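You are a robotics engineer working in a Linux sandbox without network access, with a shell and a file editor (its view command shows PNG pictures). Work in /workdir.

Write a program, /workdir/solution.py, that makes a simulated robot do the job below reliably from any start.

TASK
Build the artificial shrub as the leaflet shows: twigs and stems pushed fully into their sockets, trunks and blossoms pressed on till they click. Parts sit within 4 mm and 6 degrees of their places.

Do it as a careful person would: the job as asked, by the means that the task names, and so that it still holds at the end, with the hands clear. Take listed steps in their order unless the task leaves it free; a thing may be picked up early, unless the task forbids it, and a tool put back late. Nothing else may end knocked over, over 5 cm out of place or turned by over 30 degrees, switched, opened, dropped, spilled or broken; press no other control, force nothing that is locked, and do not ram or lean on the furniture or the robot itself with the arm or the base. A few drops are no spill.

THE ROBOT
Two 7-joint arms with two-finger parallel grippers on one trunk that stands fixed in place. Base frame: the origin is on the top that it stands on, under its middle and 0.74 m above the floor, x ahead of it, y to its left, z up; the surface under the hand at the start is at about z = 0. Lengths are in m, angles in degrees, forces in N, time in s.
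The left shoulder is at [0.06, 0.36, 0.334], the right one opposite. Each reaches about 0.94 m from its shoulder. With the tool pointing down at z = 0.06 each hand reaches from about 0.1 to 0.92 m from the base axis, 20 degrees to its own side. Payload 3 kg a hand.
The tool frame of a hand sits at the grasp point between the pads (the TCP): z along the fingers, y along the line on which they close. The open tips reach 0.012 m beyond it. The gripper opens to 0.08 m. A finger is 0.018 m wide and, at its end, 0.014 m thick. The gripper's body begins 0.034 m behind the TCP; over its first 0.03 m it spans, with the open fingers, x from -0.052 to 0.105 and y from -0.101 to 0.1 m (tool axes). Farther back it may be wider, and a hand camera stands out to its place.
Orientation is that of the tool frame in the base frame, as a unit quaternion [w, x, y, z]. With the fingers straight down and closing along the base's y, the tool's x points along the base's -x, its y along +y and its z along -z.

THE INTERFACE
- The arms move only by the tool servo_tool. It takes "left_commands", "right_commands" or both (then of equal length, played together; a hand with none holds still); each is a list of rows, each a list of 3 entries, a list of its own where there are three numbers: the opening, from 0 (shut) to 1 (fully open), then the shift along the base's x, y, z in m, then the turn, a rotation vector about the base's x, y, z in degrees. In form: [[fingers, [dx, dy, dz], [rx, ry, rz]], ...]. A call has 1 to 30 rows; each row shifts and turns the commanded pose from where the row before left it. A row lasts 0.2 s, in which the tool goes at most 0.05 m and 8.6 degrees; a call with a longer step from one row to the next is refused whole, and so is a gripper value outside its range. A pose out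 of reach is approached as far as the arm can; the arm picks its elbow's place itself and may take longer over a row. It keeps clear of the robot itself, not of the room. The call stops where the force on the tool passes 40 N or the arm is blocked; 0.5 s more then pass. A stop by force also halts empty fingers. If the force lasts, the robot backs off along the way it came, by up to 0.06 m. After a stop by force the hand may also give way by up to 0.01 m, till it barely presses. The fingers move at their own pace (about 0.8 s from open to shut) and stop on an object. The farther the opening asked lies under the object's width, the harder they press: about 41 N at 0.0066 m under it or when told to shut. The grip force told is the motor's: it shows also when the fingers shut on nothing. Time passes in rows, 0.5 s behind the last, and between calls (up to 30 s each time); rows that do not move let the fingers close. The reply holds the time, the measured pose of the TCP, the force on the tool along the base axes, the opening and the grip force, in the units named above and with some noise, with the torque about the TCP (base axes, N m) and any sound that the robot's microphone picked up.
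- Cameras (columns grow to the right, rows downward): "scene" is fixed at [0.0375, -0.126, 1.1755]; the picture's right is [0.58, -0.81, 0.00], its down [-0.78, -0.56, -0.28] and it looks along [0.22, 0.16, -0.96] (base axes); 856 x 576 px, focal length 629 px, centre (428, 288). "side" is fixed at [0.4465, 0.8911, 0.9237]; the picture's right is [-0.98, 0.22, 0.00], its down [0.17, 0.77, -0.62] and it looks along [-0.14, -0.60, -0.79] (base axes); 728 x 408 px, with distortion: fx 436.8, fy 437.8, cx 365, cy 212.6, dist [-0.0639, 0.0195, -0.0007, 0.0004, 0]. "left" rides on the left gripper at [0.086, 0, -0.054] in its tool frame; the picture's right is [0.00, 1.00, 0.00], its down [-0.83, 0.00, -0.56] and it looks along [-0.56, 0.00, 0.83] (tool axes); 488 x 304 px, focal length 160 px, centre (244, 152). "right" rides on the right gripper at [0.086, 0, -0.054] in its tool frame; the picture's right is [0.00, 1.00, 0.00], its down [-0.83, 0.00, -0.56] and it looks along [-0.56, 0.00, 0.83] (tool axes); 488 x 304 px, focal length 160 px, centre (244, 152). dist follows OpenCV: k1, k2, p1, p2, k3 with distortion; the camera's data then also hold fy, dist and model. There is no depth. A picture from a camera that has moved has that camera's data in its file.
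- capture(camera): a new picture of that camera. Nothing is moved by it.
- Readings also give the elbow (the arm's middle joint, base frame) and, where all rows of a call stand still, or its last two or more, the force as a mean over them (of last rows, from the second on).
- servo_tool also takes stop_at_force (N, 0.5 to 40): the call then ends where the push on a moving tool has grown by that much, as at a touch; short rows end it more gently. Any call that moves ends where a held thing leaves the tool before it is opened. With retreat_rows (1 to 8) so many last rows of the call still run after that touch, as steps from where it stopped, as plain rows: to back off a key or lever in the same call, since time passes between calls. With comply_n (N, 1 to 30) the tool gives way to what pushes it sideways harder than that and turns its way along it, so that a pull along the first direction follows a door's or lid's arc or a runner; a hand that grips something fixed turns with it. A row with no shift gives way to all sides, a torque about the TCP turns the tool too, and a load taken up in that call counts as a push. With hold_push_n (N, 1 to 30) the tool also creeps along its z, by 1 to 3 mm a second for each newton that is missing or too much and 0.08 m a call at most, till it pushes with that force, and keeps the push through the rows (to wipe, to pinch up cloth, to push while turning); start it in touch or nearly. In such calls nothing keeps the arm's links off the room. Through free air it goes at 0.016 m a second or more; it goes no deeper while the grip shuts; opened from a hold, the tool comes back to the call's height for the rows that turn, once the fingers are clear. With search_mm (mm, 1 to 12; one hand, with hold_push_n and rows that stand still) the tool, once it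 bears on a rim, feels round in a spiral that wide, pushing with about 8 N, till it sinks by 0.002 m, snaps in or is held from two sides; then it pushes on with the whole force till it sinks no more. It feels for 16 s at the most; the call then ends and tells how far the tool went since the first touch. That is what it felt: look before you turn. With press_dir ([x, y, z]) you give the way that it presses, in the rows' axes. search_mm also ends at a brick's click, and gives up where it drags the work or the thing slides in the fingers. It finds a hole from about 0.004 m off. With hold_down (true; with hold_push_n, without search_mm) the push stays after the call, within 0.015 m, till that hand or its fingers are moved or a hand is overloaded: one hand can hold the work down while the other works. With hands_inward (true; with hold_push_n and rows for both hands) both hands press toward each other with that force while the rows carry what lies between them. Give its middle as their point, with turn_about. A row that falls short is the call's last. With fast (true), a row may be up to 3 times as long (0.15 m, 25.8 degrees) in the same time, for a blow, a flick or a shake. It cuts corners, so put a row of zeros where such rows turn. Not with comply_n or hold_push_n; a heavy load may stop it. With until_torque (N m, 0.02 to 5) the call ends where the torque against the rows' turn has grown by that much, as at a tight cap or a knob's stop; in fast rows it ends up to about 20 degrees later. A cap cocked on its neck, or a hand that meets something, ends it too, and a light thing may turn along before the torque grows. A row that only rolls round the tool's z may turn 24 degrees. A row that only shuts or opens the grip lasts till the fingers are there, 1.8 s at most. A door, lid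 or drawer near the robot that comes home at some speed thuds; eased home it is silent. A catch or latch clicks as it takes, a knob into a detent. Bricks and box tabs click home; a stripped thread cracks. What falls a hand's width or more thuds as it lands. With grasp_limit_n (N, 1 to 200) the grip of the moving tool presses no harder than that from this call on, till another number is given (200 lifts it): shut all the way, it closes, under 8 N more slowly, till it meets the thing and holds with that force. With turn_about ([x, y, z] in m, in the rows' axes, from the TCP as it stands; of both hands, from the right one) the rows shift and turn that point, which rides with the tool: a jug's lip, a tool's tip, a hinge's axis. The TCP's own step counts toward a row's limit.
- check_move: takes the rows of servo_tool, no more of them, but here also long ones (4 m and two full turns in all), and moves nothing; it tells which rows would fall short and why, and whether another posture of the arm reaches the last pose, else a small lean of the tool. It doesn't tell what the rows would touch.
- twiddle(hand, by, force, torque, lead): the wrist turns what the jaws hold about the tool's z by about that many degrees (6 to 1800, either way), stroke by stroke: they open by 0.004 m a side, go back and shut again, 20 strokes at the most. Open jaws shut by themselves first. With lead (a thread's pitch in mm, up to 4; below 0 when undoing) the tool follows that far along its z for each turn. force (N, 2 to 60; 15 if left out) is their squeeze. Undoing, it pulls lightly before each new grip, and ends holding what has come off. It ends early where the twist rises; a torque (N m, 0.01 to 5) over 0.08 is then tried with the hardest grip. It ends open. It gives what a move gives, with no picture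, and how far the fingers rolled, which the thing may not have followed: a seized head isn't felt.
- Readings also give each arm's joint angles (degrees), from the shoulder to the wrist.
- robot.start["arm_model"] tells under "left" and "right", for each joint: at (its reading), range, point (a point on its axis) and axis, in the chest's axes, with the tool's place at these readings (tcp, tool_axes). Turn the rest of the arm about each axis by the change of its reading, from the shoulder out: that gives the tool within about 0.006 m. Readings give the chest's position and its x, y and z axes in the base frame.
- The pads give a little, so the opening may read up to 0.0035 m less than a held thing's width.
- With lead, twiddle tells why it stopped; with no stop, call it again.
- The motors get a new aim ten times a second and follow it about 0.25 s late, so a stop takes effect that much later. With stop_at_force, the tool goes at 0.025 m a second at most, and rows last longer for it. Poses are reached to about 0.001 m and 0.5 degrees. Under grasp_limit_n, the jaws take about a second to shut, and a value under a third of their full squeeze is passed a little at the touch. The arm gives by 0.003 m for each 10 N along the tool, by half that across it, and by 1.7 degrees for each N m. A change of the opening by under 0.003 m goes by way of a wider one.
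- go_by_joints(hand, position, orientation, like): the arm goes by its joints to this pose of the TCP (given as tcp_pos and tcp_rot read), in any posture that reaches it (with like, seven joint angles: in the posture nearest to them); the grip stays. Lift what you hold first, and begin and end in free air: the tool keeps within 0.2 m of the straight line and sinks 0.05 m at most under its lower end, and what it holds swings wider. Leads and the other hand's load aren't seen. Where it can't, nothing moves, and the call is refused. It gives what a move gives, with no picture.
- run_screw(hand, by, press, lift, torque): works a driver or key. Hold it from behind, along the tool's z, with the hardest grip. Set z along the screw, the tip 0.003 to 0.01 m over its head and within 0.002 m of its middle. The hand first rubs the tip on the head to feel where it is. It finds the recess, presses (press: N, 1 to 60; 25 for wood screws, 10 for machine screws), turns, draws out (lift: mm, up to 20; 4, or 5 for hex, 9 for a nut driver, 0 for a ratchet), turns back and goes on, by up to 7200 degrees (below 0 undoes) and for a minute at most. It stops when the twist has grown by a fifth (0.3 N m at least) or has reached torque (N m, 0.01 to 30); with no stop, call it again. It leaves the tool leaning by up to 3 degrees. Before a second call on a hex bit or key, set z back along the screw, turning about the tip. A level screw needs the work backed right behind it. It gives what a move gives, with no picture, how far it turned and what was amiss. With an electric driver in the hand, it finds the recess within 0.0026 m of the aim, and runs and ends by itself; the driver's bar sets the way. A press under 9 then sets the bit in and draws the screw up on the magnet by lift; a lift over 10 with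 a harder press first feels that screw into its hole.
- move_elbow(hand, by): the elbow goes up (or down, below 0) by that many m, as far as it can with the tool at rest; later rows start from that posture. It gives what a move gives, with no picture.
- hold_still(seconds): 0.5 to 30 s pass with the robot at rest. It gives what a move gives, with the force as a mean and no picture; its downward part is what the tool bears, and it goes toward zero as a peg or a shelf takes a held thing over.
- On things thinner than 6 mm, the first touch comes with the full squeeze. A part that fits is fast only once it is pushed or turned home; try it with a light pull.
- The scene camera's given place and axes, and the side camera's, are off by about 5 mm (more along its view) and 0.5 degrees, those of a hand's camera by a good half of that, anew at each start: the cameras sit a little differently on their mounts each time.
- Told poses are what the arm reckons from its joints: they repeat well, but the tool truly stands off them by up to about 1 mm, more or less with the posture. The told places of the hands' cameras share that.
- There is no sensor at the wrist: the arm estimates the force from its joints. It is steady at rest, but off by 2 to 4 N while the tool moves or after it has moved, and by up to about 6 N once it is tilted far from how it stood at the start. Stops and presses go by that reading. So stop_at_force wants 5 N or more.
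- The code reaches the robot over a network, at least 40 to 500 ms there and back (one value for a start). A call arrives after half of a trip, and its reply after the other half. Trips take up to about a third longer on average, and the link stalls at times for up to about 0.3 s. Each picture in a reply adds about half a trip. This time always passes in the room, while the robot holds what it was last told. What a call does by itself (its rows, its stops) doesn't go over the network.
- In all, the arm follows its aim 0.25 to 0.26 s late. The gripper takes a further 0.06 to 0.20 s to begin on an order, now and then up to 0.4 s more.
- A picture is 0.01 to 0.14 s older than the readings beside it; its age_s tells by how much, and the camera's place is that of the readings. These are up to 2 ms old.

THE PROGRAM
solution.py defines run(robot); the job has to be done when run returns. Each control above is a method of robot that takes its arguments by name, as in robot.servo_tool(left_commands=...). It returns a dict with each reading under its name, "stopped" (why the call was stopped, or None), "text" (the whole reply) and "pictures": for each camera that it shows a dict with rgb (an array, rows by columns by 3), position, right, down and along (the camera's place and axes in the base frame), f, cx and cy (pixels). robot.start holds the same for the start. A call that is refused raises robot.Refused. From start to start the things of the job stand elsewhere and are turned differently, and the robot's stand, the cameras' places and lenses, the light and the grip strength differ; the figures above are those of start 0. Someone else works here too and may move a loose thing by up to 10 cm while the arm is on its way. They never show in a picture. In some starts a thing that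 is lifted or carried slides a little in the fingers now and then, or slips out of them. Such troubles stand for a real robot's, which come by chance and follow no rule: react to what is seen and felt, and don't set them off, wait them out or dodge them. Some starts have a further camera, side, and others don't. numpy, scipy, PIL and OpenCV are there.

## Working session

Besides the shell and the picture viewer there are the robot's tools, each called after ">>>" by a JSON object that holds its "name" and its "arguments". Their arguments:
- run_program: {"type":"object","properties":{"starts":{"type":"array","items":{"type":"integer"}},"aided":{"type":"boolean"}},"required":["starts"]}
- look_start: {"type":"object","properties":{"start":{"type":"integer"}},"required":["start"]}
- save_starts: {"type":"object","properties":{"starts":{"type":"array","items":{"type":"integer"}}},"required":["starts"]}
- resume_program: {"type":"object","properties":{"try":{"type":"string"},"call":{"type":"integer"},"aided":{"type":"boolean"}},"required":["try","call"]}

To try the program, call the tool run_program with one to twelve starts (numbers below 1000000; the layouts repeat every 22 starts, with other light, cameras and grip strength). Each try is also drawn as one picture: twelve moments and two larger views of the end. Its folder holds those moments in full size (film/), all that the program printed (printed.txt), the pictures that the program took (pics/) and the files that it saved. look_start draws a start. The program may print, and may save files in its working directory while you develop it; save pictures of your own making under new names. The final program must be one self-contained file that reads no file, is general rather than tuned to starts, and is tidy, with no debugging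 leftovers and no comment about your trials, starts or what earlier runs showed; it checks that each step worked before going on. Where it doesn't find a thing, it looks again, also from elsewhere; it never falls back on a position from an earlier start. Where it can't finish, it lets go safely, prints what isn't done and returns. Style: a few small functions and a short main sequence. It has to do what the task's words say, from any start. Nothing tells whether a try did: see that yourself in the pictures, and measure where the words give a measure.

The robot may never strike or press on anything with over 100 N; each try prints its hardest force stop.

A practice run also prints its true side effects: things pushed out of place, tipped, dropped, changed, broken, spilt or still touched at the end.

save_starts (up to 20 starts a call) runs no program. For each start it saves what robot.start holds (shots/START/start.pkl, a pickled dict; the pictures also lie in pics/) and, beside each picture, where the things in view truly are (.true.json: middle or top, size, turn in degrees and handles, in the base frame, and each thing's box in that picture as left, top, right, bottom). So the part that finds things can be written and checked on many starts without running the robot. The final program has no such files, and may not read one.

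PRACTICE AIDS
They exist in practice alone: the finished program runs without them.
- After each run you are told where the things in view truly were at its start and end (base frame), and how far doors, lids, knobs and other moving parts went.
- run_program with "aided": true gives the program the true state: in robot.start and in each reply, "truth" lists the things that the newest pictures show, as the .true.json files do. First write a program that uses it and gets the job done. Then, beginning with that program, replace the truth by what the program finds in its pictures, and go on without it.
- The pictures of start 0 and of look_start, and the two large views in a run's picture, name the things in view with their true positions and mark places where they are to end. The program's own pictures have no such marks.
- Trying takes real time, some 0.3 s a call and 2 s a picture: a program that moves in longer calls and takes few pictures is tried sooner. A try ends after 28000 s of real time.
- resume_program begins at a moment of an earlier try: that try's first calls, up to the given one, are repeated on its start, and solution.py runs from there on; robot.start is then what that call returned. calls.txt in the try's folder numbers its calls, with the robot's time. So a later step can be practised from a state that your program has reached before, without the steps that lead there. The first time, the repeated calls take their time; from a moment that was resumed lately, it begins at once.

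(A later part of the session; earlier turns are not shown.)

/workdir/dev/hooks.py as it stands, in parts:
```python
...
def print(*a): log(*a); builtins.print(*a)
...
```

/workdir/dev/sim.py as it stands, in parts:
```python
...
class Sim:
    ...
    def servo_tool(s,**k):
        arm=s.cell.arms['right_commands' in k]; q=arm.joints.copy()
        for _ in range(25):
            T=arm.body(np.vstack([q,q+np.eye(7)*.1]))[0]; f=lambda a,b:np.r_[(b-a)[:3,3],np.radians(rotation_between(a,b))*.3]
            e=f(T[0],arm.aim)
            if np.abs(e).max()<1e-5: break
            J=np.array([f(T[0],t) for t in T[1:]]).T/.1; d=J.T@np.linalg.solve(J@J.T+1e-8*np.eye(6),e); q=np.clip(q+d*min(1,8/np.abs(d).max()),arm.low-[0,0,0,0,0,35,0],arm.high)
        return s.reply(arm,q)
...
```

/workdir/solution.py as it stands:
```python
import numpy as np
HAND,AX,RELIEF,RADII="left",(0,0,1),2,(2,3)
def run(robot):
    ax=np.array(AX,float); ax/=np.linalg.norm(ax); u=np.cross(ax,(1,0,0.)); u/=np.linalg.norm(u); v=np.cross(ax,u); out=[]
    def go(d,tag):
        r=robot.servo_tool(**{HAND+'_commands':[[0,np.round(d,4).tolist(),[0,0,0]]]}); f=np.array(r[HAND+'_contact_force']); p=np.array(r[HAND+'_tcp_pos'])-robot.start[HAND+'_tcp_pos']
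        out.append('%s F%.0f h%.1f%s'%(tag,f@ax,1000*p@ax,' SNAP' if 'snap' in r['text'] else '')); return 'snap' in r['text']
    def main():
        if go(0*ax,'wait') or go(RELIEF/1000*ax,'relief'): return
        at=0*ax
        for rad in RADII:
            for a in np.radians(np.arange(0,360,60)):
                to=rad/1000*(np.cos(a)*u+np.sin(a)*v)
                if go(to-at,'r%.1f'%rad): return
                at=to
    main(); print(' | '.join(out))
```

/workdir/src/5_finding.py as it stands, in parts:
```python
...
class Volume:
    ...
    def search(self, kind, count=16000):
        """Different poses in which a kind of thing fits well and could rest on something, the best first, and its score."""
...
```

>>> {"name": "resume_program", "arguments": {"try": "057_start83", "call": 556}}

```text
start 83: the program ran to its end; ended at 943 s after 14 calls; force stops 0; side effects: fc bloom2 is still touched; picture: runs/059_start83/film.png
truly, at the start (base frame, m): green moss ring middle [0.139, -0.087, 0.008], turned 62.0 degrees; leafy twig middle [0.376, 0.613, 0.076], turned 3.0 degrees; leafy twig middle [0.584, 0.461, 0.076], turned -141.0 degrees; leafy twig middle [0.486, 0.339, 0.086], turned -64.0 degrees; leafy twig middle [0.457, 0.251, 0.086], turned -64.0 degrees; flower stem middle [0.178, 0.039, 0.045], turned 178.0 degrees; flower stem middle [0.412, -0.095, 0.045], turned -111.0 degrees; flower stem middle [0.411, -0.267, 0.045], turned 113.0 degrees; long lower trunk middle [0.14, 0.144, 0.053], turned 146.0 degrees; short upper trunk middle [0.21, 0.538, 0.04], turned -139.0 degrees; pink camellia blossom middle [0.275, -0.013, 0.015], turned -107.0 degrees; pink camellia blossom middle [0.287, -0.359, 0.015], turned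 117.0 degrees; pink camellia blossom middle [0.066, -0.226, 0.015], turned 46.0 degrees; leaflet middle [0.585, -0.192, 0.133], turned -88.0 degrees; twig block middle [0.501, 0.382, 0.013], turned -109.0 degrees; stem block middle [0.356, -0.075, 0.013], turned -90.0 degrees
truly, at the end (base frame, m): green moss ring middle [0.321, 0.15, 0.074], turned 87.0 degrees; leafy twig middle [0.321, 0.236, 0.136], turned -65.0 degrees; leafy twig middle [0.32, 0.064, 0.136], turned 164.0 degrees; leafy twig middle [0.398, 0.15, 0.179], turned -83.0 degrees; leafy twig middle [0.243, 0.15, 0.179], turned 161.0 degrees; flower stem middle [0.322, 0.15, 0.253], turned 150.0 degrees; flower stem middle [0.32, 0.199, 0.214], turned -106.0 degrees; flower stem middle [0.321, 0.101, 0.214], turned 137.0 degrees; long lower trunk middle [0.32, 0.15, 0.111], turned 90.0 degrees; short upper trunk middle [0.32, 0.15, 0.188], turned 91.0 degrees; pink camellia blossom middle [0.275, -0.013, 0.015], turned -107.0 degrees; pink camellia blossom middle [0.319, 0.238, 0.246], turned -8.0 degrees; pink camellia blossom middle [0.322, 0.151, 0.303], turned -168.0 degrees; weighted white planter middle [0.32, 0.15, 0.04], turned -90.0 degrees; stem block middle [0.356, -0.075, 0.013], turned -90.0 degrees; trunk block middle [0.24, 0.38, 0.015], turned -90.0 degrees
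wait F8 h0.0 | relief F6 h0.1 | r2.0 F5 h-0.3 | r2.0 F6 h-0.2 | r2.0 F5 h-0.2 | r2.0 F3 h-0.1 | r2.0 F3 h-0.2 | r2.0 F2 h-0.2 | r3.0 F1 h-0.3 | r3.0 F1 h-0.2 | r3.0 F2 h-0.2 | r3.0 F3 h-0.3 | r3.0 F3 h-0.2 | r3.0 F2 h-0.2
```

```bash
cd /workdir && cat > dev/st4.py <<'E'
# in-hand corrections: python3 dev/st4.py RUNS...
import sys,re,glob,numpy as np
np.set_printoptions(precision=1,suppress=True,linewidth=200)
D={}
for pat in sys.argv[1:]:
  for d in sorted(glob.glob('/workdir/runs/%s*'%pat)):
    cur=None;k=0;prev=''
    for l in open(d+'/log.txt'):
        if 'PICK' in l: cur=l.split('PICK ')[1].split()[0]; tilt=int(re.search(r'tilt (\S+)',l).group(1)); k=0
        if 'in hand' in l: D.setdefault(cur,[]).append((d.split('/')[-1][:3]+'_'+d.split('start')[1],l.split()[1],tilt,k,np.array(re.search(r'\[(.*)\]',l).group(1).split(),float),prev.split('[')[-1][:30].strip())); k+=1
        prev=l
for kind,R in D.items():
    A=np.array([r[4] for r in R]); big=[r for r in R if np.linalg.norm(r[4][:3])>2 or np.linalg.norm(r[4][3:])>3.4]
    print(kind,len(R),'median abs',np.median(abs(A),0),'accepted',len(big))
    for r in big[:14 if kind in('ring','blossom') else 40]: print('   ',*r)
R=D['blossom']
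for t in sorted({r[2] for r in R}):
    A=np.array([r[4] for r in R if r[2]==t and r[3]==0]); print('blossom tilt',t,len(A),'mean',A.mean(0),'sd',A.std(0))
E
python3 dev/st4.py 039 044 057 | cut -c1-150
```

```text
ring 72 median abs [0.3 0.2 0.4 0.3 0.9 0.6] accepted 1
    044_77 #71 30 0 [ 0.7 -0.8 -1.7  0.8 -1.5  0.9] 0.81]
lower 108 median abs [0.5 0.1 0.3 0.2 0.2 0.1] accepted 1
    039_80 #109 30 0 [ 1.3  0.4 -1.5  0.3 -1.1 -0. ] 0.67]
blossom 264 median abs [0.6 0.2 0.6 0.8 0.8 0.7] accepted 51
    039_60 #504 -45 1 [ 6.  -0.6 -1.  -7.5  0.5 -2.1] 0.37 0.3  0.35 0.24 0.18 0.19
    039_60 #555 0 1 [  0.4  -0.3   0.1  -1.   -0.6 -37.9] 0.38 0.37 0.34 0.14 0.27 0.15
    039_61 #560 30 0 [ 1.7 -0.4 -2.2 -0.3 -6.2  0.1] 0.61]
    039_61 #597 30 1 [ 1.4 -0.  -1.5  0.2 -3.4  1. ] 0.52 0.55 0.54 0.56 0.56]
    039_62 #535 30 0 [ 2.8 -0.1 -3.   0.7 -6.4 -0.4] 0.56]
    039_66 #531 -15 0 [-1.  -0.4 -0.3 -1.4 -3.7  7.4] 0.38 0.42 0.4  0.1  0.24 0.09
    039_66 #567 15 0 [ 0.8 -0.4 -0.8 -0.1  4.  -0. ] 0.54 0.56 0.57 0.55 0.55]
    039_69 #627 -15 0 [ 2.  -0.3 -2.   0.5  1.8  3. ] 0.41 0.44 0.43 0.4  0.44]
    039_74 #457 -15 0 [-0.4 -0.  -0.1 -1.6 -2.1  3.9] 0.46 0.5  0.5  0.49 0.51]
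    039_74 #490 15 0 [ 1.5  0.3 -1.5  2.1  1.  -0.5] 0.56]
    039_74 #545 0 1 [-0.6 -0.2  0.4 -0.5  1.1  3.2] 0.42 0.43 0.44 0.45 0.46]
    044_102 #479 -15 0 [-1.7 -0.1  0.2  1.1 -1.9 -2.9] 0.46 0.46 0.45 0.46 0.45]
    044_102 #482 -15 1 [ 1.1  0.  -0.7 -0.7 -1.7 -4. ] 0.4  0.39 0.4  0.45 0.42]
    044_102 #637 -30 0 [ 0.3 -0.  -0.5  1.3  0.1 -4.3] 0.46 0.48 0.48 0.47 0.42]
twig 313 median abs [0.3 0.1 0.4 0.1 0.2 0.1] accepted 6
    039_80 #337 60 0 [ 1.1  0.  -6.5 -1.  -3.5 -1. ] 0.36 0.14 0.19 0.09 0.08 0.05
    044_72 #232 0 1 [ -5.7  -0.1  -0.6   0.1 -38.7   0. ] 0.01 0.02 0.03 0.05 0.1  0.04
    044_77 #179 15 1 [ 0.8  0.4 -0.7 -1.5 -3.  -2.4] 0.75]
    044_77 #212 -15 1 [-0.2 -0.   0.3  1.2 -0.9 -3.9] 0.61]
    057_82 #225 -15 1 [ -2.3  -0.1  -1.   -0.  -13.6   1.6] 0.15 0.1  0.78]
    057_82 #241 -15 2 [ 0.1  0.3 -4.2 -0.8  0.5  2.5] 0.71]
upper 77 median abs [0.2 0.1 0.3 0.2 0.3 0.3] accepted 1
    057_83 #286 -15 1 [ 2.9  0.2 -2.   0.  -1.5  0.2] 0.44 0.42 0.37 0.37 0.28]
stem 243 median abs [0.5 0.1 0.5 0.3 0.2 0.2] accepted 18
    039_60 #359 -15 1 [ 1.   0.1 -0.9 -4.2 -0.4 17.1] 0.13 0.13 0.12 0.12 0.15 0.11
    039_61 #334 0 1 [  0.6  -0.2  -0.4  -0.6  -0.1 -10.6] 0.52 0.78]
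    039_62 #419 30 0 [-5.8  0.3  3.9  2.2  5.3  1.6] 0.51 0.56 0.52 0.64]
    039_62 #442 30 3 [ 1.7 -0.4 -1.3 -1.1 -1.7 -0.8] 0.53 0.53 0.53 0.51 0.53]
    044_100 #432 0 0 [ 0.2 -0.  -0.3 -0.2  0.1  8.4] 0.84]
    044_100 #516 15 1 [  0.1  -0.3   0.6  -4.7  -0.3 -17.7] 0.41 0.56]
    044_68 #256 30 0 [-1.8 -0.4  1.2 -1.2  1.1 -0.2] 0.59]
    057_103 #185 0 0 [-1.7  0.   1.4 -0.1 -0.7  0.8] 0.74]
    057_65 #460 -15 1 [  0.1  -0.3  -0.1   4.2  -0.1 -17.7] 0.15 0.09 0.07 0.08 0.19 0.16
    057_84 #417 30 1 [-3.5 -0.2  2.1 -0.1  3.1  0.3] 0.41 0.43 0.42 0.42 0.38]
    057_86 #373 15 1 [ -0.1   0.5  -0.2  -5.2  -0.9 -20.1] 0.32 0.21 0.1  0.12 0.04 0.04
    057_86 #434 -15 1 [ 0.7  0.4 -0.4 -6.3 -0.1 22.3] 0.25 0.11 0.09 0.06 0.15 0.07
    057_86 #914 -90 0 [  1.4  -0.2  10.3  -3.6 -49.2  -1.5] 0.07 0.06 0.2  0.08 0.16 0.07
    057_87 #365 15 1 [  1.   -0.2  -0.9  -6.   -1.4 -21.2] 0.15 0.22 0.07 0.12 0.07 0.03
    057_91 #588 15 1 [ 1.8  0.3 -1.4  2.9 -0.9  8.7] 0.81]
    057_91 #624 15 1 [ 2.2 -0.3  1.2 -0.8 -1.1 -3.3] 0.75]
    057_94 #412 15 1 [ -0.7   0.2   0.6  -2.8   0.3 -12.5] 0.65]
    057_95 #435 0 1 [-1.2 -0.   0.7 -0.   3.2 -2.1] 0.64]
blossom tilt -45 3 mean [ 0.4 -0.3 -0.5 -3.4  0.2  4.1] sd [1.1 0.6 0.9 5.8 1.  6.1]
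blossom tilt -30 4 mean [-0.2  0.  -0.2 -1.1 -0.4 -0.2] sd [0.6 0.2 0.5 1.6 0.4 2.8]
blossom tilt -15 40 mean [-0.  -0.  -0.4 -0.1 -0.5  0.5] sd [1.  0.3 0.5 1.2 1.7 2.5]
blossom tilt 0 38 mean [ 0.3 -0.1 -0.5  0.1  0.4  0.1] sd [0.5 0.2 0.3 1.1 0.6 1.4]
blossom tilt 15 35 mean [ 0.9 -0.1 -1.  -0.1  1.1 -0.1] sd [0.5 0.4 0.4 1.3 0.9 0.7]
blossom tilt 30 13 mean [ 0.9 -0.1 -1.3  0.  -3.3  0.2] sd [1.  0.2 1.  0.5 1.8 0.7]
blossom tilt 60 1 mean [-0.2 -0.5  0.  -0.6 -0.3  0.9] sd [0. 0. 0. 0. 0. 0.]
```

```bash
cd /workdir && cat > dev/x4.py <<'E'
import numpy as np
from scipy.spatial.transform import Rotation
HAND,AX,RELIEF,ANGLES=@ARGS@
def run(robot):
    ax=np.array(AX,float); ax/=np.linalg.norm(ax); R=Rotation.from_quat(np.roll(robot.start[HAND+'_tcp_rot'],-1)).as_matrix(); u=R[:,1]; v=np.cross(ax,u); out=[]
    def go(d,w,tag):
        d=d+np.cross(np.radians(w),.015*ax)
        r=robot.servo_tool(**{HAND+'_commands':[[0,np.round(d,4).tolist(),np.round(w,1).tolist()]]}); f=np.array(r[HAND+'_contact_force']); p=np.array(r[HAND+'_tcp_pos'])-robot.start[HAND+'_tcp_pos']
        out.append('%s F%.0f h%.1f%s'%(tag,f@ax,1000*p@ax,' SNAP' if 'snap' in r['text'] else '')); return 'snap' in r['text']
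    def main():
        if go(RELIEF/1000*ax,0*ax,'relief'): return
        at=0*ax
        for rad in ANGLES:
            for a in (0,180,90,270):
                to=rad*(np.cos(np.radians(a))*u+np.sin(np.radians(a))*v)
                if go(0*ax,to-at,'%d@%d'%(rad,a)): return
                at=to
    main(); print(' | '.join(out))
E
sed 's/@ARGS@/"left",(0,0,1),1,(2,4)/' dev/x4.py > solution.py
```

```text
(no output)
```

>>> {"name": "resume_program", "arguments": {"try": "057_start83", "call": 556}}

```text
start 83: the program ran to its end; ended at 938 s after 9 calls; force stops 0; side effects: fc bloom2 is still touched; picture: runs/060_start83/film.png
truly, at the start (base frame, m): green moss ring middle [0.139, -0.087, 0.008], turned 62.0 degrees; leafy twig middle [0.376, 0.613, 0.076], turned 3.0 degrees; leafy twig middle [0.584, 0.461, 0.076], turned -141.0 degrees; leafy twig middle [0.486, 0.339, 0.086], turned -64.0 degrees; leafy twig middle [0.457, 0.251, 0.086], turned -64.0 degrees; flower stem middle [0.178, 0.039, 0.045], turned 178.0 degrees; flower stem middle [0.412, -0.095, 0.045], turned -111.0 degrees; flower stem middle [0.411, -0.267, 0.045], turned 113.0 degrees; long lower trunk middle [0.14, 0.144, 0.053], turned 146.0 degrees; short upper trunk middle [0.21, 0.538, 0.04], turned -139.0 degrees; pink camellia blossom middle [0.275, -0.013, 0.015], turned -107.0 degrees; pink camellia blossom middle [0.287, -0.359, 0.015], turned 117.0 degrees; pink camellia blossom middle [0.066, -0.226, 0.015], turned 46.0 degrees; leaflet middle [0.585, -0.192, 0.133], turned -88.0 degrees; twig block middle [0.501, 0.382, 0.013], turned -109.0 degrees; stem block middle [0.356, -0.075, 0.013], turned -90.0 degrees
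truly, at the end (base frame, m): green moss ring middle [0.32, 0.151, 0.074], turned 87.0 degrees; leafy twig middle [0.32, 0.237, 0.136], turned -66.0 degrees; leafy twig middle [0.319, 0.065, 0.137], turned 164.0 degrees; leafy twig middle [0.396, 0.151, 0.18], turned -83.0 degrees; leafy twig middle [0.241, 0.151, 0.178], turned 162.0 degrees; flower stem middle [0.32, 0.15, 0.253], turned 150.0 degrees; flower stem middle [0.318, 0.2, 0.214], turned -107.0 degrees; flower stem middle [0.319, 0.102, 0.215], turned 138.0 degrees; long lower trunk middle [0.319, 0.15, 0.112], turned 90.0 degrees; short upper trunk middle [0.319, 0.151, 0.189], turned 91.0 degrees; pink camellia blossom middle [0.275, -0.013, 0.015], turned -107.0 degrees; pink camellia blossom middle [0.317, 0.239, 0.246], turned -8.0 degrees; pink camellia blossom middle [0.322, 0.148, 0.303], turned -168.0 degrees; weighted white planter middle [0.32, 0.15, 0.04], turned -90.0 degrees; stem block middle [0.356, -0.075, 0.013], turned -90.0 degrees; trunk block middle [0.24, 0.38, 0.015], turned -90.0 degrees
relief F8 h0.0 | 2@0 F8 h0.0 | 2@180 F7 h-0.4 | 2@90 F7 h-0.6 | 2@270 F3 h-0.5 | 4@0 F3 h-0.6 | 4@180 F3 h-0.8 | 4@90 F3 h-1.0 | 4@270 F2 h-0.7
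```

```bash
cd /workdir && sed 's/@ARGS@/"left",(0,-.743,.669),1,(2,4)/' dev/x4.py > solution.py
```

```text
(no output)
```

>>> {"name": "resume_program", "arguments": {"try": "057_start84", "call": 535}}

```text
start 84: the program ran to its end; ended at 763 s after 3 calls; force stops 0; side effects: fc bloom1 is still touched; picture: runs/061_start84/film.png
truly, at the start (base frame, m): green moss ring middle [0.213, -0.274, 0.008], turned 94.0 degrees; leafy twig middle [0.258, 0.522, 0.076], turned 138.0 degrees; leafy twig middle [0.43, 0.38, 0.086], turned -47.0 degrees; leafy twig middle [0.428, 0.288, 0.086], turned -47.0 degrees; leafy twig middle [0.457, 0.051, 0.076], turned 94.0 degrees; flower stem middle [0.156, 0.039, 0.045], turned -37.0 degrees; flower stem middle [0.237, -0.12, 0.045], turned 44.0 degrees; flower stem middle [0.378, -0.374, 0.045], turned -59.0 degrees; long lower trunk middle [0.115, 0.2, 0.053], turned 46.0 degrees; short upper trunk middle [0.258, 0.223, 0.04], turned 56.0 degrees; pink camellia blossom middle [0.439, -0.125, 0.015], turned 108.0 degrees; pink camellia blossom middle [0.088, -0.222, 0.015], turned -83.0 degrees; pink camellia blossom middle [0.241, -0.36, 0.015], turned 162.0 degrees; leaflet middle [0.619, -0.263, 0.133], turned -92.0 degrees; twig block middle [0.429, 0.334, 0.013], turned -92.0 degrees; weighted white planter middle [0.32, 0.05, 0.04], turned -90.0 degrees
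truly, at the end (base frame, m): green moss ring middle [0.321, 0.049, 0.074], turned 37.0 degrees; leafy twig middle [0.397, 0.05, 0.179], turned -97.0 degrees; leafy twig middle [0.32, -0.036, 0.136], turned 5.0 degrees; leafy twig middle [0.243, 0.05, 0.179], turned 131.0 degrees; leafy twig middle [0.321, 0.136, 0.136], turned 114.0 degrees; flower stem middle [0.32, 0.05, 0.253], turned 11.0 degrees; flower stem middle [0.318, 0.002, 0.215], turned 35.0 degrees; flower stem middle [0.321, 0.099, 0.214], turned 156.0 degrees; long lower trunk middle [0.32, 0.05, 0.111], turned 90.0 degrees; short upper trunk middle [0.32, 0.05, 0.188], turned -91.0 degrees; pink camellia blossom middle [0.321, 0.138, 0.246], turned -35.0 degrees; pink camellia blossom middle [0.318, -0.037, 0.246], turned -23.0 degrees; pink camellia blossom middle [0.32, 0.051, 0.303], turned -162.0 degrees; weighted white planter middle [0.32, 0.05, 0.04], turned -90.0 degrees; stem block middle [0.36, -0.19, 0.013], turned -90.0 degrees; leaflet middle [0.619, -0.263, 0.133], turned -92.0 degrees
relief F3 h0.1 | 2@0 F4 h0.0 | 2@180 F4 h0.0 SNAP
```

```bash
cd /workdir && cat > solution.py <<'E'
import numpy as np
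from scipy.spatial.transform import Rotation
def run(robot):
    for cam in ('left','right'):
        r=robot.capture(camera=cam)
        if r[cam+'_grip_width']<.05:
            print(cam,r[cam+'_tcp_pos'],Rotation.from_quat(np.roll(r[cam+'_tcp_rot'],-1)).as_matrix().T.round(3).tolist(),r[cam+'_contact_force'])
            for t in r['truth']:
                if t['centre'][2]>.2: print({k:v for k,v in t.items() if k in('name','centre','tilt','yaw')})
E
```

```text
(no output)
```

>>> {"name": "resume_program", "arguments": {"try": "057_start83", "call": 556, "aided": true}}

```text
start 83: the program crashed; ended at 929 s after 1 calls; force stops 0; side effects: fc bloom2 is still touched; picture: runs/062_start83/film.png
truly, at the start (base frame, m): green moss ring middle [0.139, -0.087, 0.008], turned 62.0 degrees; leafy twig middle [0.376, 0.613, 0.076], turned 3.0 degrees; leafy twig middle [0.584, 0.461, 0.076], turned -141.0 degrees; leafy twig middle [0.486, 0.339, 0.086], turned -64.0 degrees; leafy twig middle [0.457, 0.251, 0.086], turned -64.0 degrees; flower stem middle [0.178, 0.039, 0.045], turned 178.0 degrees; flower stem middle [0.412, -0.095, 0.045], turned -111.0 degrees; flower stem middle [0.411, -0.267, 0.045], turned 113.0 degrees; long lower trunk middle [0.14, 0.144, 0.053], turned 146.0 degrees; short upper trunk middle [0.21, 0.538, 0.04], turned -139.0 degrees; pink camellia blossom middle [0.275, -0.013, 0.015], turned -107.0 degrees; pink camellia blossom middle [0.287, -0.359, 0.015], turned 117.0 degrees; pink camellia blossom middle [0.066, -0.226, 0.015], turned 46.0 degrees; leaflet middle [0.585, -0.192, 0.133], turned -88.0 degrees; twig block middle [0.501, 0.382, 0.013], turned -109.0 degrees; stem block middle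 [0.356, -0.075, 0.013], turned -90.0 degrees
truly, at the end (base frame, m): green moss ring middle [0.321, 0.15, 0.074], turned 87.0 degrees; leafy twig middle [0.321, 0.236, 0.136], turned -65.0 degrees; leafy twig middle [0.32, 0.064, 0.136], turned 164.0 degrees; leafy twig middle [0.398, 0.15, 0.179], turned -83.0 degrees; leafy twig middle [0.243, 0.15, 0.179], turned 162.0 degrees; flower stem middle [0.32, 0.149, 0.252], turned 151.0 degrees; flower stem middle [0.32, 0.199, 0.214], turned -107.0 degrees; flower stem middle [0.321, 0.101, 0.214], turned 138.0 degrees; long lower trunk middle [0.32, 0.15, 0.111], turned 90.0 degrees; short upper trunk middle [0.32, 0.15, 0.188], turned 91.0 degrees; pink camellia blossom middle [0.275, -0.013, 0.015], turned -107.0 degrees; pink camellia blossom middle [0.319, 0.238, 0.246], turned -8.0 degrees; pink camellia blossom middle [0.32, 0.149, 0.303], turned -168.0 degrees; weighted white planter middle [0.32, 0.15, 0.04], turned -90.0 degrees; stem block middle [0.356, -0.075, 0.013], turned -90.0 degrees; trunk block middle [0.24, 0.38, 0.015], turned -90.0 degrees
Traceback (most recent call last):
  File "solution.py", line 6, in run
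    if r[cam+'_grip_width']<.05:
       ~^^^^^^^^^^^^^^^^^^^
KeyError: 'left_grip_width'
```

```bash
cd /workdir && cat > solution.py <<'E'
import numpy as np
from scipy.spatial.transform import Rotation
def run(robot):
    r=robot.start
    for cam in ('left','right'):
        if r[cam+'_grip_width']<.05:
            print(cam,r[cam+'_tcp_pos'],Rotation.from_quat(np.roll(r[cam+'_tcp_rot'],-1)).as_matrix().T.round(3).tolist(),r[cam+'_contact_force'])
            c=robot.capture(camera=cam); print(list(c),c['text'][:200])
            for t in c['truth']:
                if t['centre'][2]>.2: print({k:v for k,v in t.items() if k in('name','centre','tilt','yaw')})
E
cp solution.py dev/peek3.py
```

```text
(no output)
```

>>> {"name": "resume_program", "arguments": {"try": "057_start83", "call": 556, "aided": true}}

```text
start 83: the program ran to its end; ended at 929 s after 1 calls; force stops 0; side effects: fc bloom2 is still touched; picture: runs/063_start83/film.png
truly, at the start (base frame, m): green moss ring middle [0.139, -0.087, 0.008], turned 62.0 degrees; leafy twig middle [0.376, 0.613, 0.076], turned 3.0 degrees; leafy twig middle [0.584, 0.461, 0.076], turned -141.0 degrees; leafy twig middle [0.486, 0.339, 0.086], turned -64.0 degrees; leafy twig middle [0.457, 0.251, 0.086], turned -64.0 degrees; flower stem middle [0.178, 0.039, 0.045], turned 178.0 degrees; flower stem middle [0.412, -0.095, 0.045], turned -111.0 degrees; flower stem middle [0.411, -0.267, 0.045], turned 113.0 degrees; long lower trunk middle [0.14, 0.144, 0.053], turned 146.0 degrees; short upper trunk middle [0.21, 0.538, 0.04], turned -139.0 degrees; pink camellia blossom middle [0.275, -0.013, 0.015], turned -107.0 degrees; pink camellia blossom middle [0.287, -0.359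, 0.015], turned 117.0 degrees; pink camellia blossom middle [0.066, -0.226, 0.015], turned 46.0 degrees; leaflet middle [0.585, -0.192, 0.133], turned -88.0 degrees; twig block middle [0.501, 0.382, 0.013], turned -109.0 degrees; stem block middle [0.356, -0.075, 0.013], turned -90.0 degrees
truly, at the end (base frame, m): green moss ring middle [0.321, 0.15, 0.074], turned 87.0 degrees; leafy twig middle [0.321, 0.236, 0.136], turned -65.0 degrees; leafy twig middle [0.32, 0.064, 0.136], turned 164.0 degrees; leafy twig middle [0.398, 0.15, 0.179], turned -83.0 degrees; leafy twig middle [0.243, 0.15, 0.179], turned 162.0 degrees; flower stem middle [0.32, 0.149, 0.252], turned 151.0 degrees; flower stem middle [0.32, 0.199, 0.214], turned -107.0 degrees; flower stem middle [0.321, 0.101, 0.214], turned 138.0 degrees; long lower trunk middle [0.32, 0.15, 0.111], turned 90.0 degrees; short upper trunk middle [0.32, 0.15, 0.188], turned 91.0 degrees; pink camellia blossom middle [0.275, -0.013, 0.015], turned -107.0 degrees; pink camellia blossom middle [0.319, 0.238, 0.246], turned -8.0 degrees; pink camellia blossom middle [0.32, 0.149, 0.303], turned -168.0 degrees; weighted white planter middle [0.32, 0.15, 0.04], turned -90.0 degrees; stem block middle [0.356, -0.075, 0.013], turned -90.0 degrees; trunk block middle [0.24, 0.38, 0.015], turned -90.0 degrees
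left [0.3209, 0.1499, 0.3082] [[-0.426, -0.801, -0.42], [-0.876, 0.481, -0.028], [0.224, 0.356, -0.907]] [-1.0, 3.1, 6.9]
['stopped', 'text', 'taken', 'truth', 'pictures'] taken
{'name': 'flower stem', 'centre': [0.32, 0.149, 0.252], 'yaw': 151.0, 'tilt': 1}
{'name': 'flower stem', 'centre': [0.32, 0.199, 0.214], 'yaw': -107.0, 'tilt': 51}
{'name': 'flower stem', 'centre': [0.321, 0.101, 0.214], 'yaw': 138.0, 'tilt': 51}
{'name': 'pink camellia blossom', 'centre': [0.319, 0.238, 0.246], 'yaw': -8.0, 'tilt': 51}
{'name': 'pink camellia blossom', 'centre': [0.32, 0.149, 0.303], 'yaw': -168.0, 'tilt': 2}
```

```bash
cd /workdir && cat > dev/x5.py <<'E'
import numpy as np
from scipy.spatial.transform import Rotation
HAND,AX=@ARGS@
def run(robot):
    ax=np.array(AX,float); ax/=np.linalg.norm(ax); R=Rotation.from_quat(np.roll(robot.start[HAND+'_tcp_rot'],-1)).as_matrix(); u=R[:,1]; v=np.cross(ax,u); out=[]
    class Done(Exception): pass
    def go(d,tag,op=0,**k):
        r=robot.servo_tool(**{HAND+'_commands':[[op,np.round(np.array(d)@[u,v,ax]/1000,4).tolist(),[0,0,0]]]},**k); f=np.array(r[HAND+'_contact_force']); p=np.array(r[HAND+'_tcp_pos'])-robot.start[HAND+'_tcp_pos']
        out.append('%s F%.0f h%.1f%s'%(tag,f@ax,1000*p@ax,' SNAP' if 'snap' in r['text'] else ''))
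        if 'snap' in r['text']: raise Done
    try:
        @BODY@
    except Done: pass
    print(' | '.join(out))
E
sed 's/@ARGS@/"left",(0,0,1)/; s/@BODY@/go((0,0,3),"relief"); go((0,0,0),"open",.68); go((0,0,0),"shut"); [go((0,0,-1),"push") for _ in range(4)]/' dev/x5.py > solution.py
```

```text
(no output)
```

>>> {"name": "resume_program", "arguments": {"try": "057_start83", "call": 556}}

```text
start 83: the program ran to its end; ended at 937 s after 7 calls; force stops 0; side effects: fc bloom2 is still touched; picture: runs/064_start83/film.png
truly, at the start (base frame, m): green moss ring middle [0.139, -0.087, 0.008], turned 62.0 degrees; leafy twig middle [0.376, 0.613, 0.076], turned 3.0 degrees; leafy twig middle [0.584, 0.461, 0.076], turned -141.0 degrees; leafy twig middle [0.486, 0.339, 0.086], turned -64.0 degrees; leafy twig middle [0.457, 0.251, 0.086], turned -64.0 degrees; flower stem middle [0.178, 0.039, 0.045], turned 178.0 degrees; flower stem middle [0.412, -0.095, 0.045], turned -111.0 degrees; flower stem middle [0.411, -0.267, 0.045], turned 113.0 degrees; long lower trunk middle [0.14, 0.144, 0.053], turned 146.0 degrees; short upper trunk middle [0.21, 0.538, 0.04], turned -139.0 degrees; pink camellia blossom middle [0.275, -0.013, 0.015], turned -107.0 degrees; pink camellia blossom middle [0.287, -0.359, 0.015], turned 117.0 degrees; pink camellia blossom middle [0.066, -0.226, 0.015], turned 46.0 degrees; leaflet middle [0.585, -0.192, 0.133], turned -88.0 degrees; twig block middle [0.501, 0.382, 0.013], turned -109.0 degrees; stem block middle [0.356, -0.075, 0.013], turned -90.0 degrees
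truly, at the end (base frame, m): green moss ring middle [0.321, 0.15, 0.074], turned 87.0 degrees; leafy twig middle [0.321, 0.236, 0.136], turned -65.0 degrees; leafy twig middle [0.32, 0.064, 0.136], turned 164.0 degrees; leafy twig middle [0.398, 0.15, 0.179], turned -83.0 degrees; leafy twig middle [0.243, 0.15, 0.179], turned 162.0 degrees; flower stem middle [0.321, 0.149, 0.252], turned 151.0 degrees; flower stem middle [0.32, 0.199, 0.214], turned -106.0 degrees; flower stem middle [0.321, 0.101, 0.214], turned 137.0 degrees; long lower trunk middle [0.32, 0.15, 0.111], turned 90.0 degrees; short upper trunk middle [0.32, 0.15, 0.188], turned 91.0 degrees; pink camellia blossom middle [0.275, -0.013, 0.015], turned -107.0 degrees; pink camellia blossom middle [0.319, 0.238, 0.246], turned -8.0 degrees; pink camellia blossom middle [0.32, 0.149, 0.303], turned -168.0 degrees; weighted white planter middle [0.32, 0.15, 0.04], turned -90.0 degrees; stem block middle [0.356, -0.075, 0.013], turned -90.0 degrees; trunk block middle [0.24, 0.38, 0.015], turned -90.0 degrees
relief F3 h0.1 | open F-1 h0.0 | shut F-1 h0.0 | push F5 h-0.2 | push F4 h-0.2 | push F6 h-0.2 | push F9 h-0.3
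```

```bash
cd /workdir && sed 's/@ARGS@/"left",(0,0,1)/; s/@BODY@/[(go((0,0,3+k),"back%d"%k),go((0,0,-k),"in"),go((0,0,-3),"push")) for k in (1,3,6)]; [go((0,0,-1.5),"hard") for _ in range(4)]/' dev/x5.py > solution.py
```

```text
(no output)
```

>>> {"name": "resume_program", "arguments": {"try": "057_start83", "call": 556}}

```text
start 83: the program ran to its end; ended at 942 s after 13 calls; force stops 0; side effects: fc bloom2 is still touched; picture: runs/065_start83/film.png
truly, at the start (base frame, m): green moss ring middle [0.139, -0.087, 0.008], turned 62.0 degrees; leafy twig middle [0.376, 0.613, 0.076], turned 3.0 degrees; leafy twig middle [0.584, 0.461, 0.076], turned -141.0 degrees; leafy twig middle [0.486, 0.339, 0.086], turned -64.0 degrees; leafy twig middle [0.457, 0.251, 0.086], turned -64.0 degrees; flower stem middle [0.178, 0.039, 0.045], turned 178.0 degrees; flower stem middle [0.412, -0.095, 0.045], turned -111.0 degrees; flower stem middle [0.411, -0.267, 0.045], turned 113.0 degrees; long lower trunk middle [0.14, 0.144, 0.053], turned 146.0 degrees; short upper trunk middle [0.21, 0.538, 0.04], turned -139.0 degrees; pink camellia blossom middle [0.275, -0.013, 0.015], turned -107.0 degrees; pink camellia blossom middle [0.287, -0.359, 0.015], turned 117.0 degrees; pink camellia blossom middle [0.066, -0.226, 0.015], turned 46.0 degrees; leaflet middle [0.585, -0.192, 0.133], turned -88.0 degrees; twig block middle [0.501, 0.382, 0.013], turned -109.0 degrees; stem block middle [0.356, -0.075, 0.013], turned -90.0 degrees
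truly, at the end (base frame, m): green moss ring middle [0.321, 0.15, 0.074], turned 87.0 degrees; leafy twig middle [0.321, 0.236, 0.136], turned -65.0 degrees; leafy twig middle [0.32, 0.064, 0.136], turned 164.0 degrees; leafy twig middle [0.398, 0.15, 0.179], turned -83.0 degrees; leafy twig middle [0.243, 0.15, 0.179], turned 161.0 degrees; flower stem middle [0.321, 0.149, 0.252], turned 150.0 degrees; flower stem middle [0.32, 0.199, 0.214], turned -106.0 degrees; flower stem middle [0.321, 0.101, 0.214], turned 137.0 degrees; long lower trunk middle [0.32, 0.15, 0.111], turned 90.0 degrees; short upper trunk middle [0.32, 0.15, 0.188], turned 91.0 degrees; pink camellia blossom middle [0.275, -0.013, 0.015], turned -107.0 degrees; pink camellia blossom middle [0.319, 0.238, 0.246], turned -8.0 degrees; pink camellia blossom middle [0.321, 0.147, 0.302], turned -168.0 degrees; weighted white planter middle [0.32, 0.15, 0.04], turned -90.0 degrees; stem block middle [0.356, -0.075, 0.013], turned -90.0 degrees; trunk block middle [0.24, 0.38, 0.015], turned -90.0 degrees
back1 F-0 h0.2 | in F-1 h0.2 | push F8 h0.0 | back3 F-1 h1.9 | in F0 h0.0 | push F7 h-0.2 | back6 F-2 h4.7 | in F1 h-0.2 | push F7 h-0.7 | hard F11 h-0.7 | hard F14 h-0.8 | hard F16 h-1.1 | hard F18 h-1.3
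```

```bash
cd /workdir && sed 's/@ARGS@/"left",(0,0,1)/; s/@BODY@/go((0,0,3.5),"back"); [(go((x,y,0),"(%g,%g)"%(x,y)),go((0,0,-2),"push"),go((0,0,2),"back"),go((-x,-y,0),"mid")) for x,y in ((0,1.2),(0,-1.2),(1.2,0),(-1.2,0),(0,2.4),(0,-2.4),(2.4,0),(-2.4,0))]/' dev/x5.py > solution.py
```

```text
(no output)
```

>>> {"name": "resume_program", "arguments": {"try": "057_start83", "call": 556}}

```text
start 83: the program ran to its end; ended at 964 s after 33 calls; force stops 0; side effects: fc bloom2 is still touched; picture: runs/066_start83/film.png
truly, at the start (base frame, m): green moss ring middle [0.139, -0.087, 0.008], turned 62.0 degrees; leafy twig middle [0.376, 0.613, 0.076], turned 3.0 degrees; leafy twig middle [0.584, 0.461, 0.076], turned -141.0 degrees; leafy twig middle [0.486, 0.339, 0.086], turned -64.0 degrees; leafy twig middle [0.457, 0.251, 0.086], turned -64.0 degrees; flower stem middle [0.178, 0.039, 0.045], turned 178.0 degrees; flower stem middle [0.412, -0.095, 0.045], turned -111.0 degrees; flower stem middle [0.411, -0.267, 0.045], turned 113.0 degrees; long lower trunk middle [0.14, 0.144, 0.053], turned 146.0 degrees; short upper trunk middle [0.21, 0.538, 0.04], turned -139.0 degrees; pink camellia blossom middle [0.275, -0.013, 0.015], turned -107.0 degrees; pink camellia blossom middle [0.287, -0.359, 0.015], turned 117.0 degrees; pink camellia blossom middle [0.066, -0.226, 0.015], turned 46.0 degrees; leaflet middle [0.585, -0.192, 0.133], turned -88.0 degrees; twig block middle [0.501, 0.382, 0.013], turned -109.0 degrees; stem block middle [0.356, -0.075, 0.013], turned -90.0 degrees
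truly, at the end (base frame, m): green moss ring middle [0.321, 0.15, 0.074], turned 87.0 degrees; leafy twig middle [0.321, 0.236, 0.136], turned -65.0 degrees; leafy twig middle [0.32, 0.064, 0.136], turned 164.0 degrees; leafy twig middle [0.398, 0.15, 0.179], turned -83.0 degrees; leafy twig middle [0.243, 0.15, 0.179], turned 161.0 degrees; flower stem middle [0.32, 0.149, 0.253], turned 150.0 degrees; flower stem middle [0.32, 0.199, 0.214], turned -106.0 degrees; flower stem middle [0.321, 0.101, 0.214], turned 137.0 degrees; long lower trunk middle [0.32, 0.15, 0.111], turned 90.0 degrees; short upper trunk middle [0.32, 0.15, 0.188], turned 91.0 degrees; pink camellia blossom middle [0.275, -0.013, 0.015], turned -107.0 degrees; pink camellia blossom middle [0.319, 0.238, 0.246], turned -8.0 degrees; pink camellia blossom middle [0.32, 0.15, 0.303], turned -168.0 degrees; weighted white planter middle [0.32, 0.15, 0.04], turned -90.0 degrees; stem block middle [0.356, -0.075, 0.013], turned -90.0 degrees; trunk block middle [0.24, 0.38, 0.015], turned -90.0 degrees
back F0 h0.2 | (0,1.2) F0 h0.1 | push F5 h-0.1 | back F1 h0.0 | mid F-1 h0.1 | (0,-1.2) F-2 h0.1 | push F4 h-0.1 | back F-2 h0.0 | mid F-1 h0.0 | (1.2,0) F-2 h0.0 | push F3 h-0.2 | back F-1 h-0.1 | mid F-2 h-0.1 | (-1.2,0) F-1 h0.1 | push F4 h0.0 | back F-0 h-0.1 | mid F-2 h0.0 | (0,2.4) F-2 h0.1 | push F3 h-0.1 | back F-1 h0.1 | mid F-3 h0.1 | (0,-2.4) F-2 h0.1 | push F2 h0.0 | back F-2 h0.1 | mid F-2 h0.1 | (2.4,0) F-3 h0.2 | push F2 h-0.1 | back F-2 h0.0 | mid F-2 h0.2 | (-2.4,0) F0 h-0.1 | push F4 h-0.4 | back F0 h-0.2 | mid F-2 h-0.2
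```

```bash
cd /workdir && sed -i 's/def go(d,tag,op=0,\*\*k)/def go(d,tag,op=0,spin=0,**k)/; s/,\[0,0,0\]\]\]},/,np.round(spin*ax,1).tolist()]]},/' dev/x5.py && sed 's/@ARGS@/"left",(0,0,1)/; s/@BODY@/go((0,0,1.5),"back"); [go((0,0,0),"spin%d"%s,spin=s) for s in (4,4,4,-8,-8,-4,-4)]/' dev/x5.py > solution.py; grep -n servo_tool solution.py | cut -c1-200
```

```text
8:        r=robot.servo_tool(**{HAND+'_commands':[[op,np.round(np.array(d)@[u,v,ax]/1000,4).tolist(),np.round(spin*ax,1).tolist()]]},**k); f=np.array(r[HAND+'_contact_force']); p=np.array(r[HAND+'_tcp
```

>>> {"name": "resume_program", "arguments": {"try": "057_start83", "call": 556}}

```text
start 83: the program ran to its end; ended at 937 s after 8 calls; force stops 0; side effects: fc bloom2 is still touched; picture: runs/067_start83/film.png
truly, at the start (base frame, m): green moss ring middle [0.139, -0.087, 0.008], turned 62.0 degrees; leafy twig middle [0.376, 0.613, 0.076], turned 3.0 degrees; leafy twig middle [0.584, 0.461, 0.076], turned -141.0 degrees; leafy twig middle [0.486, 0.339, 0.086], turned -64.0 degrees; leafy twig middle [0.457, 0.251, 0.086], turned -64.0 degrees; flower stem middle [0.178, 0.039, 0.045], turned 178.0 degrees; flower stem middle [0.412, -0.095, 0.045], turned -111.0 degrees; flower stem middle [0.411, -0.267, 0.045], turned 113.0 degrees; long lower trunk middle [0.14, 0.144, 0.053], turned 146.0 degrees; short upper trunk middle [0.21, 0.538, 0.04], turned -139.0 degrees; pink camellia blossom middle [0.275, -0.013, 0.015], turned -107.0 degrees; pink camellia blossom middle [0.287, -0.359, 0.015], turned 117.0 degrees; pink camellia blossom middle [0.066, -0.226, 0.015], turned 46.0 degrees; leaflet middle [0.585, -0.192, 0.133], turned -88.0 degrees;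 twig block middle [0.501, 0.382, 0.013], turned -109.0 degrees; stem block middle [0.356, -0.075, 0.013], turned -90.0 degrees
truly, at the end (base frame, m): green moss ring middle [0.321, 0.15, 0.074], turned 87.0 degrees; leafy twig middle [0.321, 0.236, 0.136], turned -65.0 degrees; leafy twig middle [0.32, 0.064, 0.136], turned 164.0 degrees; leafy twig middle [0.398, 0.15, 0.179], turned -83.0 degrees; leafy twig middle [0.243, 0.15, 0.179], turned 161.0 degrees; flower stem middle [0.32, 0.149, 0.253], turned 139.0 degrees; flower stem middle [0.32, 0.199, 0.214], turned -106.0 degrees; flower stem middle [0.321, 0.101, 0.214], turned 137.0 degrees; long lower trunk middle [0.32, 0.15, 0.111], turned 90.0 degrees; short upper trunk middle [0.32, 0.15, 0.188], turned 91.0 degrees; pink camellia blossom middle [0.275, -0.013, 0.015], turned -107.0 degrees; pink camellia blossom middle [0.319, 0.238, 0.246], turned -8.0 degrees; pink camellia blossom middle [0.32, 0.149, 0.303], turned -179.0 degrees; weighted white planter middle [0.32, 0.15, 0.04], turned -90.0 degrees; stem block middle [0.356, -0.075, 0.013], turned -90.0 degrees; trunk block middle [0.24, 0.38, 0.015], turned -90.0 degrees
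back F5 h0.1 | spin4 F5 h-0.1 | spin4 F6 h-0.1 | spin4 F6 h-0.1 | spin-8 F4 h-0.1 | spin-8 F5 h-0.2 | spin-4 F4 h-0.1 | spin-4 F4 h-0.2
```

```bash
cd /workdir && sed 's/@ARGS@/"left",(0,0,1)/; s/@BODY@/[(go((0,0,7),"back"),go((0,0,0),"spin%d"%s,spin=s),go((0,0,-4),"in"),go((0,0,-3),"push")) for s in (8,8,-8,-8,-8,-8)]/' dev/x5.py > solution.py
```

```text
(no output)
```

>>> {"name": "resume_program", "arguments": {"try": "057_start83", "call": 556}}

```text
start 83: the program ran to its end; ended at 954 s after 24 calls; force stops 0; side effects: fc bloom2 is still touched; picture: runs/068_start83/film.png
truly, at the start (base frame, m): green moss ring middle [0.139, -0.087, 0.008], turned 62.0 degrees; leafy twig middle [0.376, 0.613, 0.076], turned 3.0 degrees; leafy twig middle [0.584, 0.461, 0.076], turned -141.0 degrees; leafy twig middle [0.486, 0.339, 0.086], turned -64.0 degrees; leafy twig middle [0.457, 0.251, 0.086], turned -64.0 degrees; flower stem middle [0.178, 0.039, 0.045], turned 178.0 degrees; flower stem middle [0.412, -0.095, 0.045], turned -111.0 degrees; flower stem middle [0.411, -0.267, 0.045], turned 113.0 degrees; long lower trunk middle [0.14, 0.144, 0.053], turned 146.0 degrees; short upper trunk middle [0.21, 0.538, 0.04], turned -139.0 degrees; pink camellia blossom middle [0.275, -0.013, 0.015], turned -107.0 degrees; pink camellia blossom middle [0.287, -0.359, 0.015], turned 117.0 degrees; pink camellia blossom middle [0.066, -0.226, 0.015], turned 46.0 degrees; leaflet middle [0.585, -0.192, 0.133], turned -88.0 degrees; twig block middle [0.501, 0.382, 0.013], turned -109.0 degrees; stem block middle [0.356, -0.075, 0.013], turned -90.0 degrees
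truly, at the end (base frame, m): green moss ring middle [0.321, 0.15, 0.074], turned 87.0 degrees; leafy twig middle [0.321, 0.236, 0.136], turned -65.0 degrees; leafy twig middle [0.32, 0.064, 0.136], turned 164.0 degrees; leafy twig middle [0.398, 0.15, 0.179], turned -83.0 degrees; leafy twig middle [0.243, 0.15, 0.179], turned 161.0 degrees; flower stem middle [0.32, 0.149, 0.253], turned 134.0 degrees; flower stem middle [0.32, 0.199, 0.214], turned -106.0 degrees; flower stem middle [0.321, 0.101, 0.214], turned 137.0 degrees; long lower trunk middle [0.32, 0.15, 0.111], turned 90.0 degrees; short upper trunk middle [0.32, 0.15, 0.188], turned 91.0 degrees; pink camellia blossom middle [0.275, -0.013, 0.015], turned -107.0 degrees; pink camellia blossom middle [0.319, 0.238, 0.246], turned -8.0 degrees; pink camellia blossom middle [0.32, 0.15, 0.303], turned 176.0 degrees; weighted white planter middle [0.32, 0.15, 0.04], turned -90.0 degrees; stem block middle [0.356, -0.075, 0.013], turned -90.0 degrees; trunk block middle [0.24, 0.38, 0.015], turned -90.0 degrees
back F-2 h3.2 | spin8 F-2 h3.0 | in F1 h0.0 | push F8 h-0.1 | back F-2 h2.8 | spin8 F-3 h3.4 | in F0 h-0.2 | push F7 h-0.3 | back F-4 h2.9 | spin-8 F-3 h3.3 | in F1 h0.2 | push F6 h0.1 | back F-3 h2.4 | spin-8 F-2 h2.9 | in F-0 h0.0 | push F6 h-0.2 | back F-3 h2.6 | spin-8 F-4 h3.1 | in F-2 h0.2 | push F6 h-0.1 | back F-4 h2.8 | spin-8 F-1 h3.2 | in F1 h-0.2 | push F6 h-0.3
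```

```bash
cd /workdir && sed 's/@ARGS@/"left",(0,0,1)/; s/@BODY@/T=lambda:out.append(str([(t["centre"],t["yaw"],t["tilt"]) for t in robot.capture(camera=HAND)["truth"] if t["centre"][2]>.25]));go((0,0,7),"back");T();go((0,0,4),"back");T();go((0,0,6),"back");T();go((0,0,0),"spin",spin=8);T();[go((0,0,-d),"in") for d in (6,2,2,2,1.5,1.5,1.5,1.5)]/' dev/x5.py > solution.py
```

```text
(no output)
```

>>> {"name": "resume_program", "arguments": {"try": "057_start83", "call": 556, "aided": true}}

```text
start 83: the program ran to its end; ended at 943 s after 16 calls; force stops 0; side effects: fc bloom2 is still touched; picture: runs/069_start83/film.png
truly, at the start (base frame, m): green moss ring middle [0.139, -0.087, 0.008], turned 62.0 degrees; leafy twig middle [0.376, 0.613, 0.076], turned 3.0 degrees; leafy twig middle [0.584, 0.461, 0.076], turned -141.0 degrees; leafy twig middle [0.486, 0.339, 0.086], turned -64.0 degrees; leafy twig middle [0.457, 0.251, 0.086], turned -64.0 degrees; flower stem middle [0.178, 0.039, 0.045], turned 178.0 degrees; flower stem middle [0.412, -0.095, 0.045], turned -111.0 degrees; flower stem middle [0.411, -0.267, 0.045], turned 113.0 degrees; long lower trunk middle [0.14, 0.144, 0.053], turned 146.0 degrees; short upper trunk middle [0.21, 0.538, 0.04], turned -139.0 degrees; pink camellia blossom middle [0.275, -0.013, 0.015], turned -107.0 degrees; pink camellia blossom middle [0.287, -0.359, 0.015], turned 117.0 degrees; pink camellia blossom middle [0.066, -0.226, 0.015], turned 46.0 degrees; leaflet middle [0.585, -0.192, 0.133], turned -88.0 degrees; twig block middle [0.501, 0.382, 0.013], turned -109.0 degrees; stem block middle [0.356, -0.075, 0.013], turned -90.0 degrees
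truly, at the end (base frame, m): green moss ring middle [0.321, 0.15, 0.074], turned 87.0 degrees; leafy twig middle [0.321, 0.236, 0.136], turned -65.0 degrees; leafy twig middle [0.32, 0.064, 0.136], turned 164.0 degrees; leafy twig middle [0.398, 0.15, 0.179], turned -83.0 degrees; leafy twig middle [0.243, 0.15, 0.179], turned 161.0 degrees; flower stem middle [0.321, 0.149, 0.252], turned 159.0 degrees; flower stem middle [0.32, 0.199, 0.214], turned -106.0 degrees; flower stem middle [0.321, 0.101, 0.214], turned 137.0 degrees; long lower trunk middle [0.32, 0.15, 0.111], turned 90.0 degrees; short upper trunk middle [0.32, 0.15, 0.188], turned 91.0 degrees; pink camellia blossom middle [0.275, -0.013, 0.015], turned -107.0 degrees; pink camellia blossom middle [0.319, 0.238, 0.246], turned -8.0 degrees; pink camellia blossom middle [0.32, 0.149, 0.303], turned -160.0 degrees; weighted white planter middle [0.32, 0.15, 0.04], turned -90.0 degrees; stem block middle [0.356, -0.075, 0.013], turned -90.0 degrees; trunk block middle [0.24, 0.38, 0.015], turned -90.0 degrees
back F-2 h3.2 | [([0.32, 0.149, 0.256], 151.0, 0), ([0.32, 0.15, 0.306], -168.0, 2)] | back F-2 h7.6 | [([0.32, 0.149, 0.26], 151.0, 0), ([0.32, 0.15, 0.31], -168.0, 1)] | back F-2 h12.9 | [([0.32, 0.149, 0.265], 151.0, 0), ([0.32, 0.15, 0.316], -168.0, 1)] | spin F-2 h13.3 | [([0.32, 0.149, 0.266], 159.0, 0), ([0.32, 0.149, 0.316], -159.0, 1)] | in F-1 h7.9 | in F-1 h4.8 | in F-0 h3.6 | in F-2 h1.2 | in F0 h-0.2 | in F2 h-0.2 | in F7 h-0.3 | in F10 h-0.3
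```

```bash
cd /workdir && ls runs/057_start83/pics | awk -F_ '$1>=544 && $1<=580' | tr '\n' ' '; ls runs/057_start84/pics | awk -F_ '$1>=524 && $1<=595' | tr '\n' ' '; cat dev/pic.py; python3 dev/pic.py 057_start83 2 1.6 547 558 569 579; grep -n 'snap\|heard' runs/069_start83/*.txt | head
```

```text
546_right.json 546_right.png 549_right.json 549_right.png 553_right.json 553_right.png 559_right.json 559_right.png 561_right.json 561_right.png 563_right.json 563_right.png 575_right.json 575_right.png 527_left.json 527_left.png 530_left.json 530_left.png 534_left.json 534_left.png 537_left.json 537_left.png 539_left.json 539_left.png 541_left.json 541_left.png 545_left.json 545_left.png 555_left.json 555_left.png 561_left.json 561_left.png 564_left.json 564_left.png 568_left.json 568_left.png 571_left.json 571_left.png 573_left.json 573_left.png 575_left.json 575_left.png 586_left.json 586_left.png 590_left.json 590_left.png # python3 dev/pic.py RUN cols scale calls... -> tmp/a.png : the program's pictures by call number
import sys,glob,cv2,numpy as np
exec(open('/workdir/dev/mont.py').read())
run=sys.argv[1]; caps=[l.split()[0] for l in open(f'/workdir/runs/{run}/calls.txt') if 'capture' in l]
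F=sorted((f for f in glob.glob(f'/workdir/runs/{run}/pics/*.png') if '/000_' not in f),key=lambda f:int(f.split('/')[-1].split('_')[0]))
caps=caps[-len(F):]; ims=[]
for c in sys.argv[4:]:
    f=F[caps.index(c)]; im=(255*(cv2.imread(f)/255.)**.6).astype(np.uint8); s=float(sys.argv[3])
    im=cv2.resize(im,None,fx=s,fy=s,interpolation=cv2.INTER_CUBIC); cv2.putText(im,c+' '+f[-9:-4],(2,14),0,.5,(0,255,255),1); ims.append(im)
mont(ims,int(sys.argv[2]),'/workdir/tmp/a.png')
```

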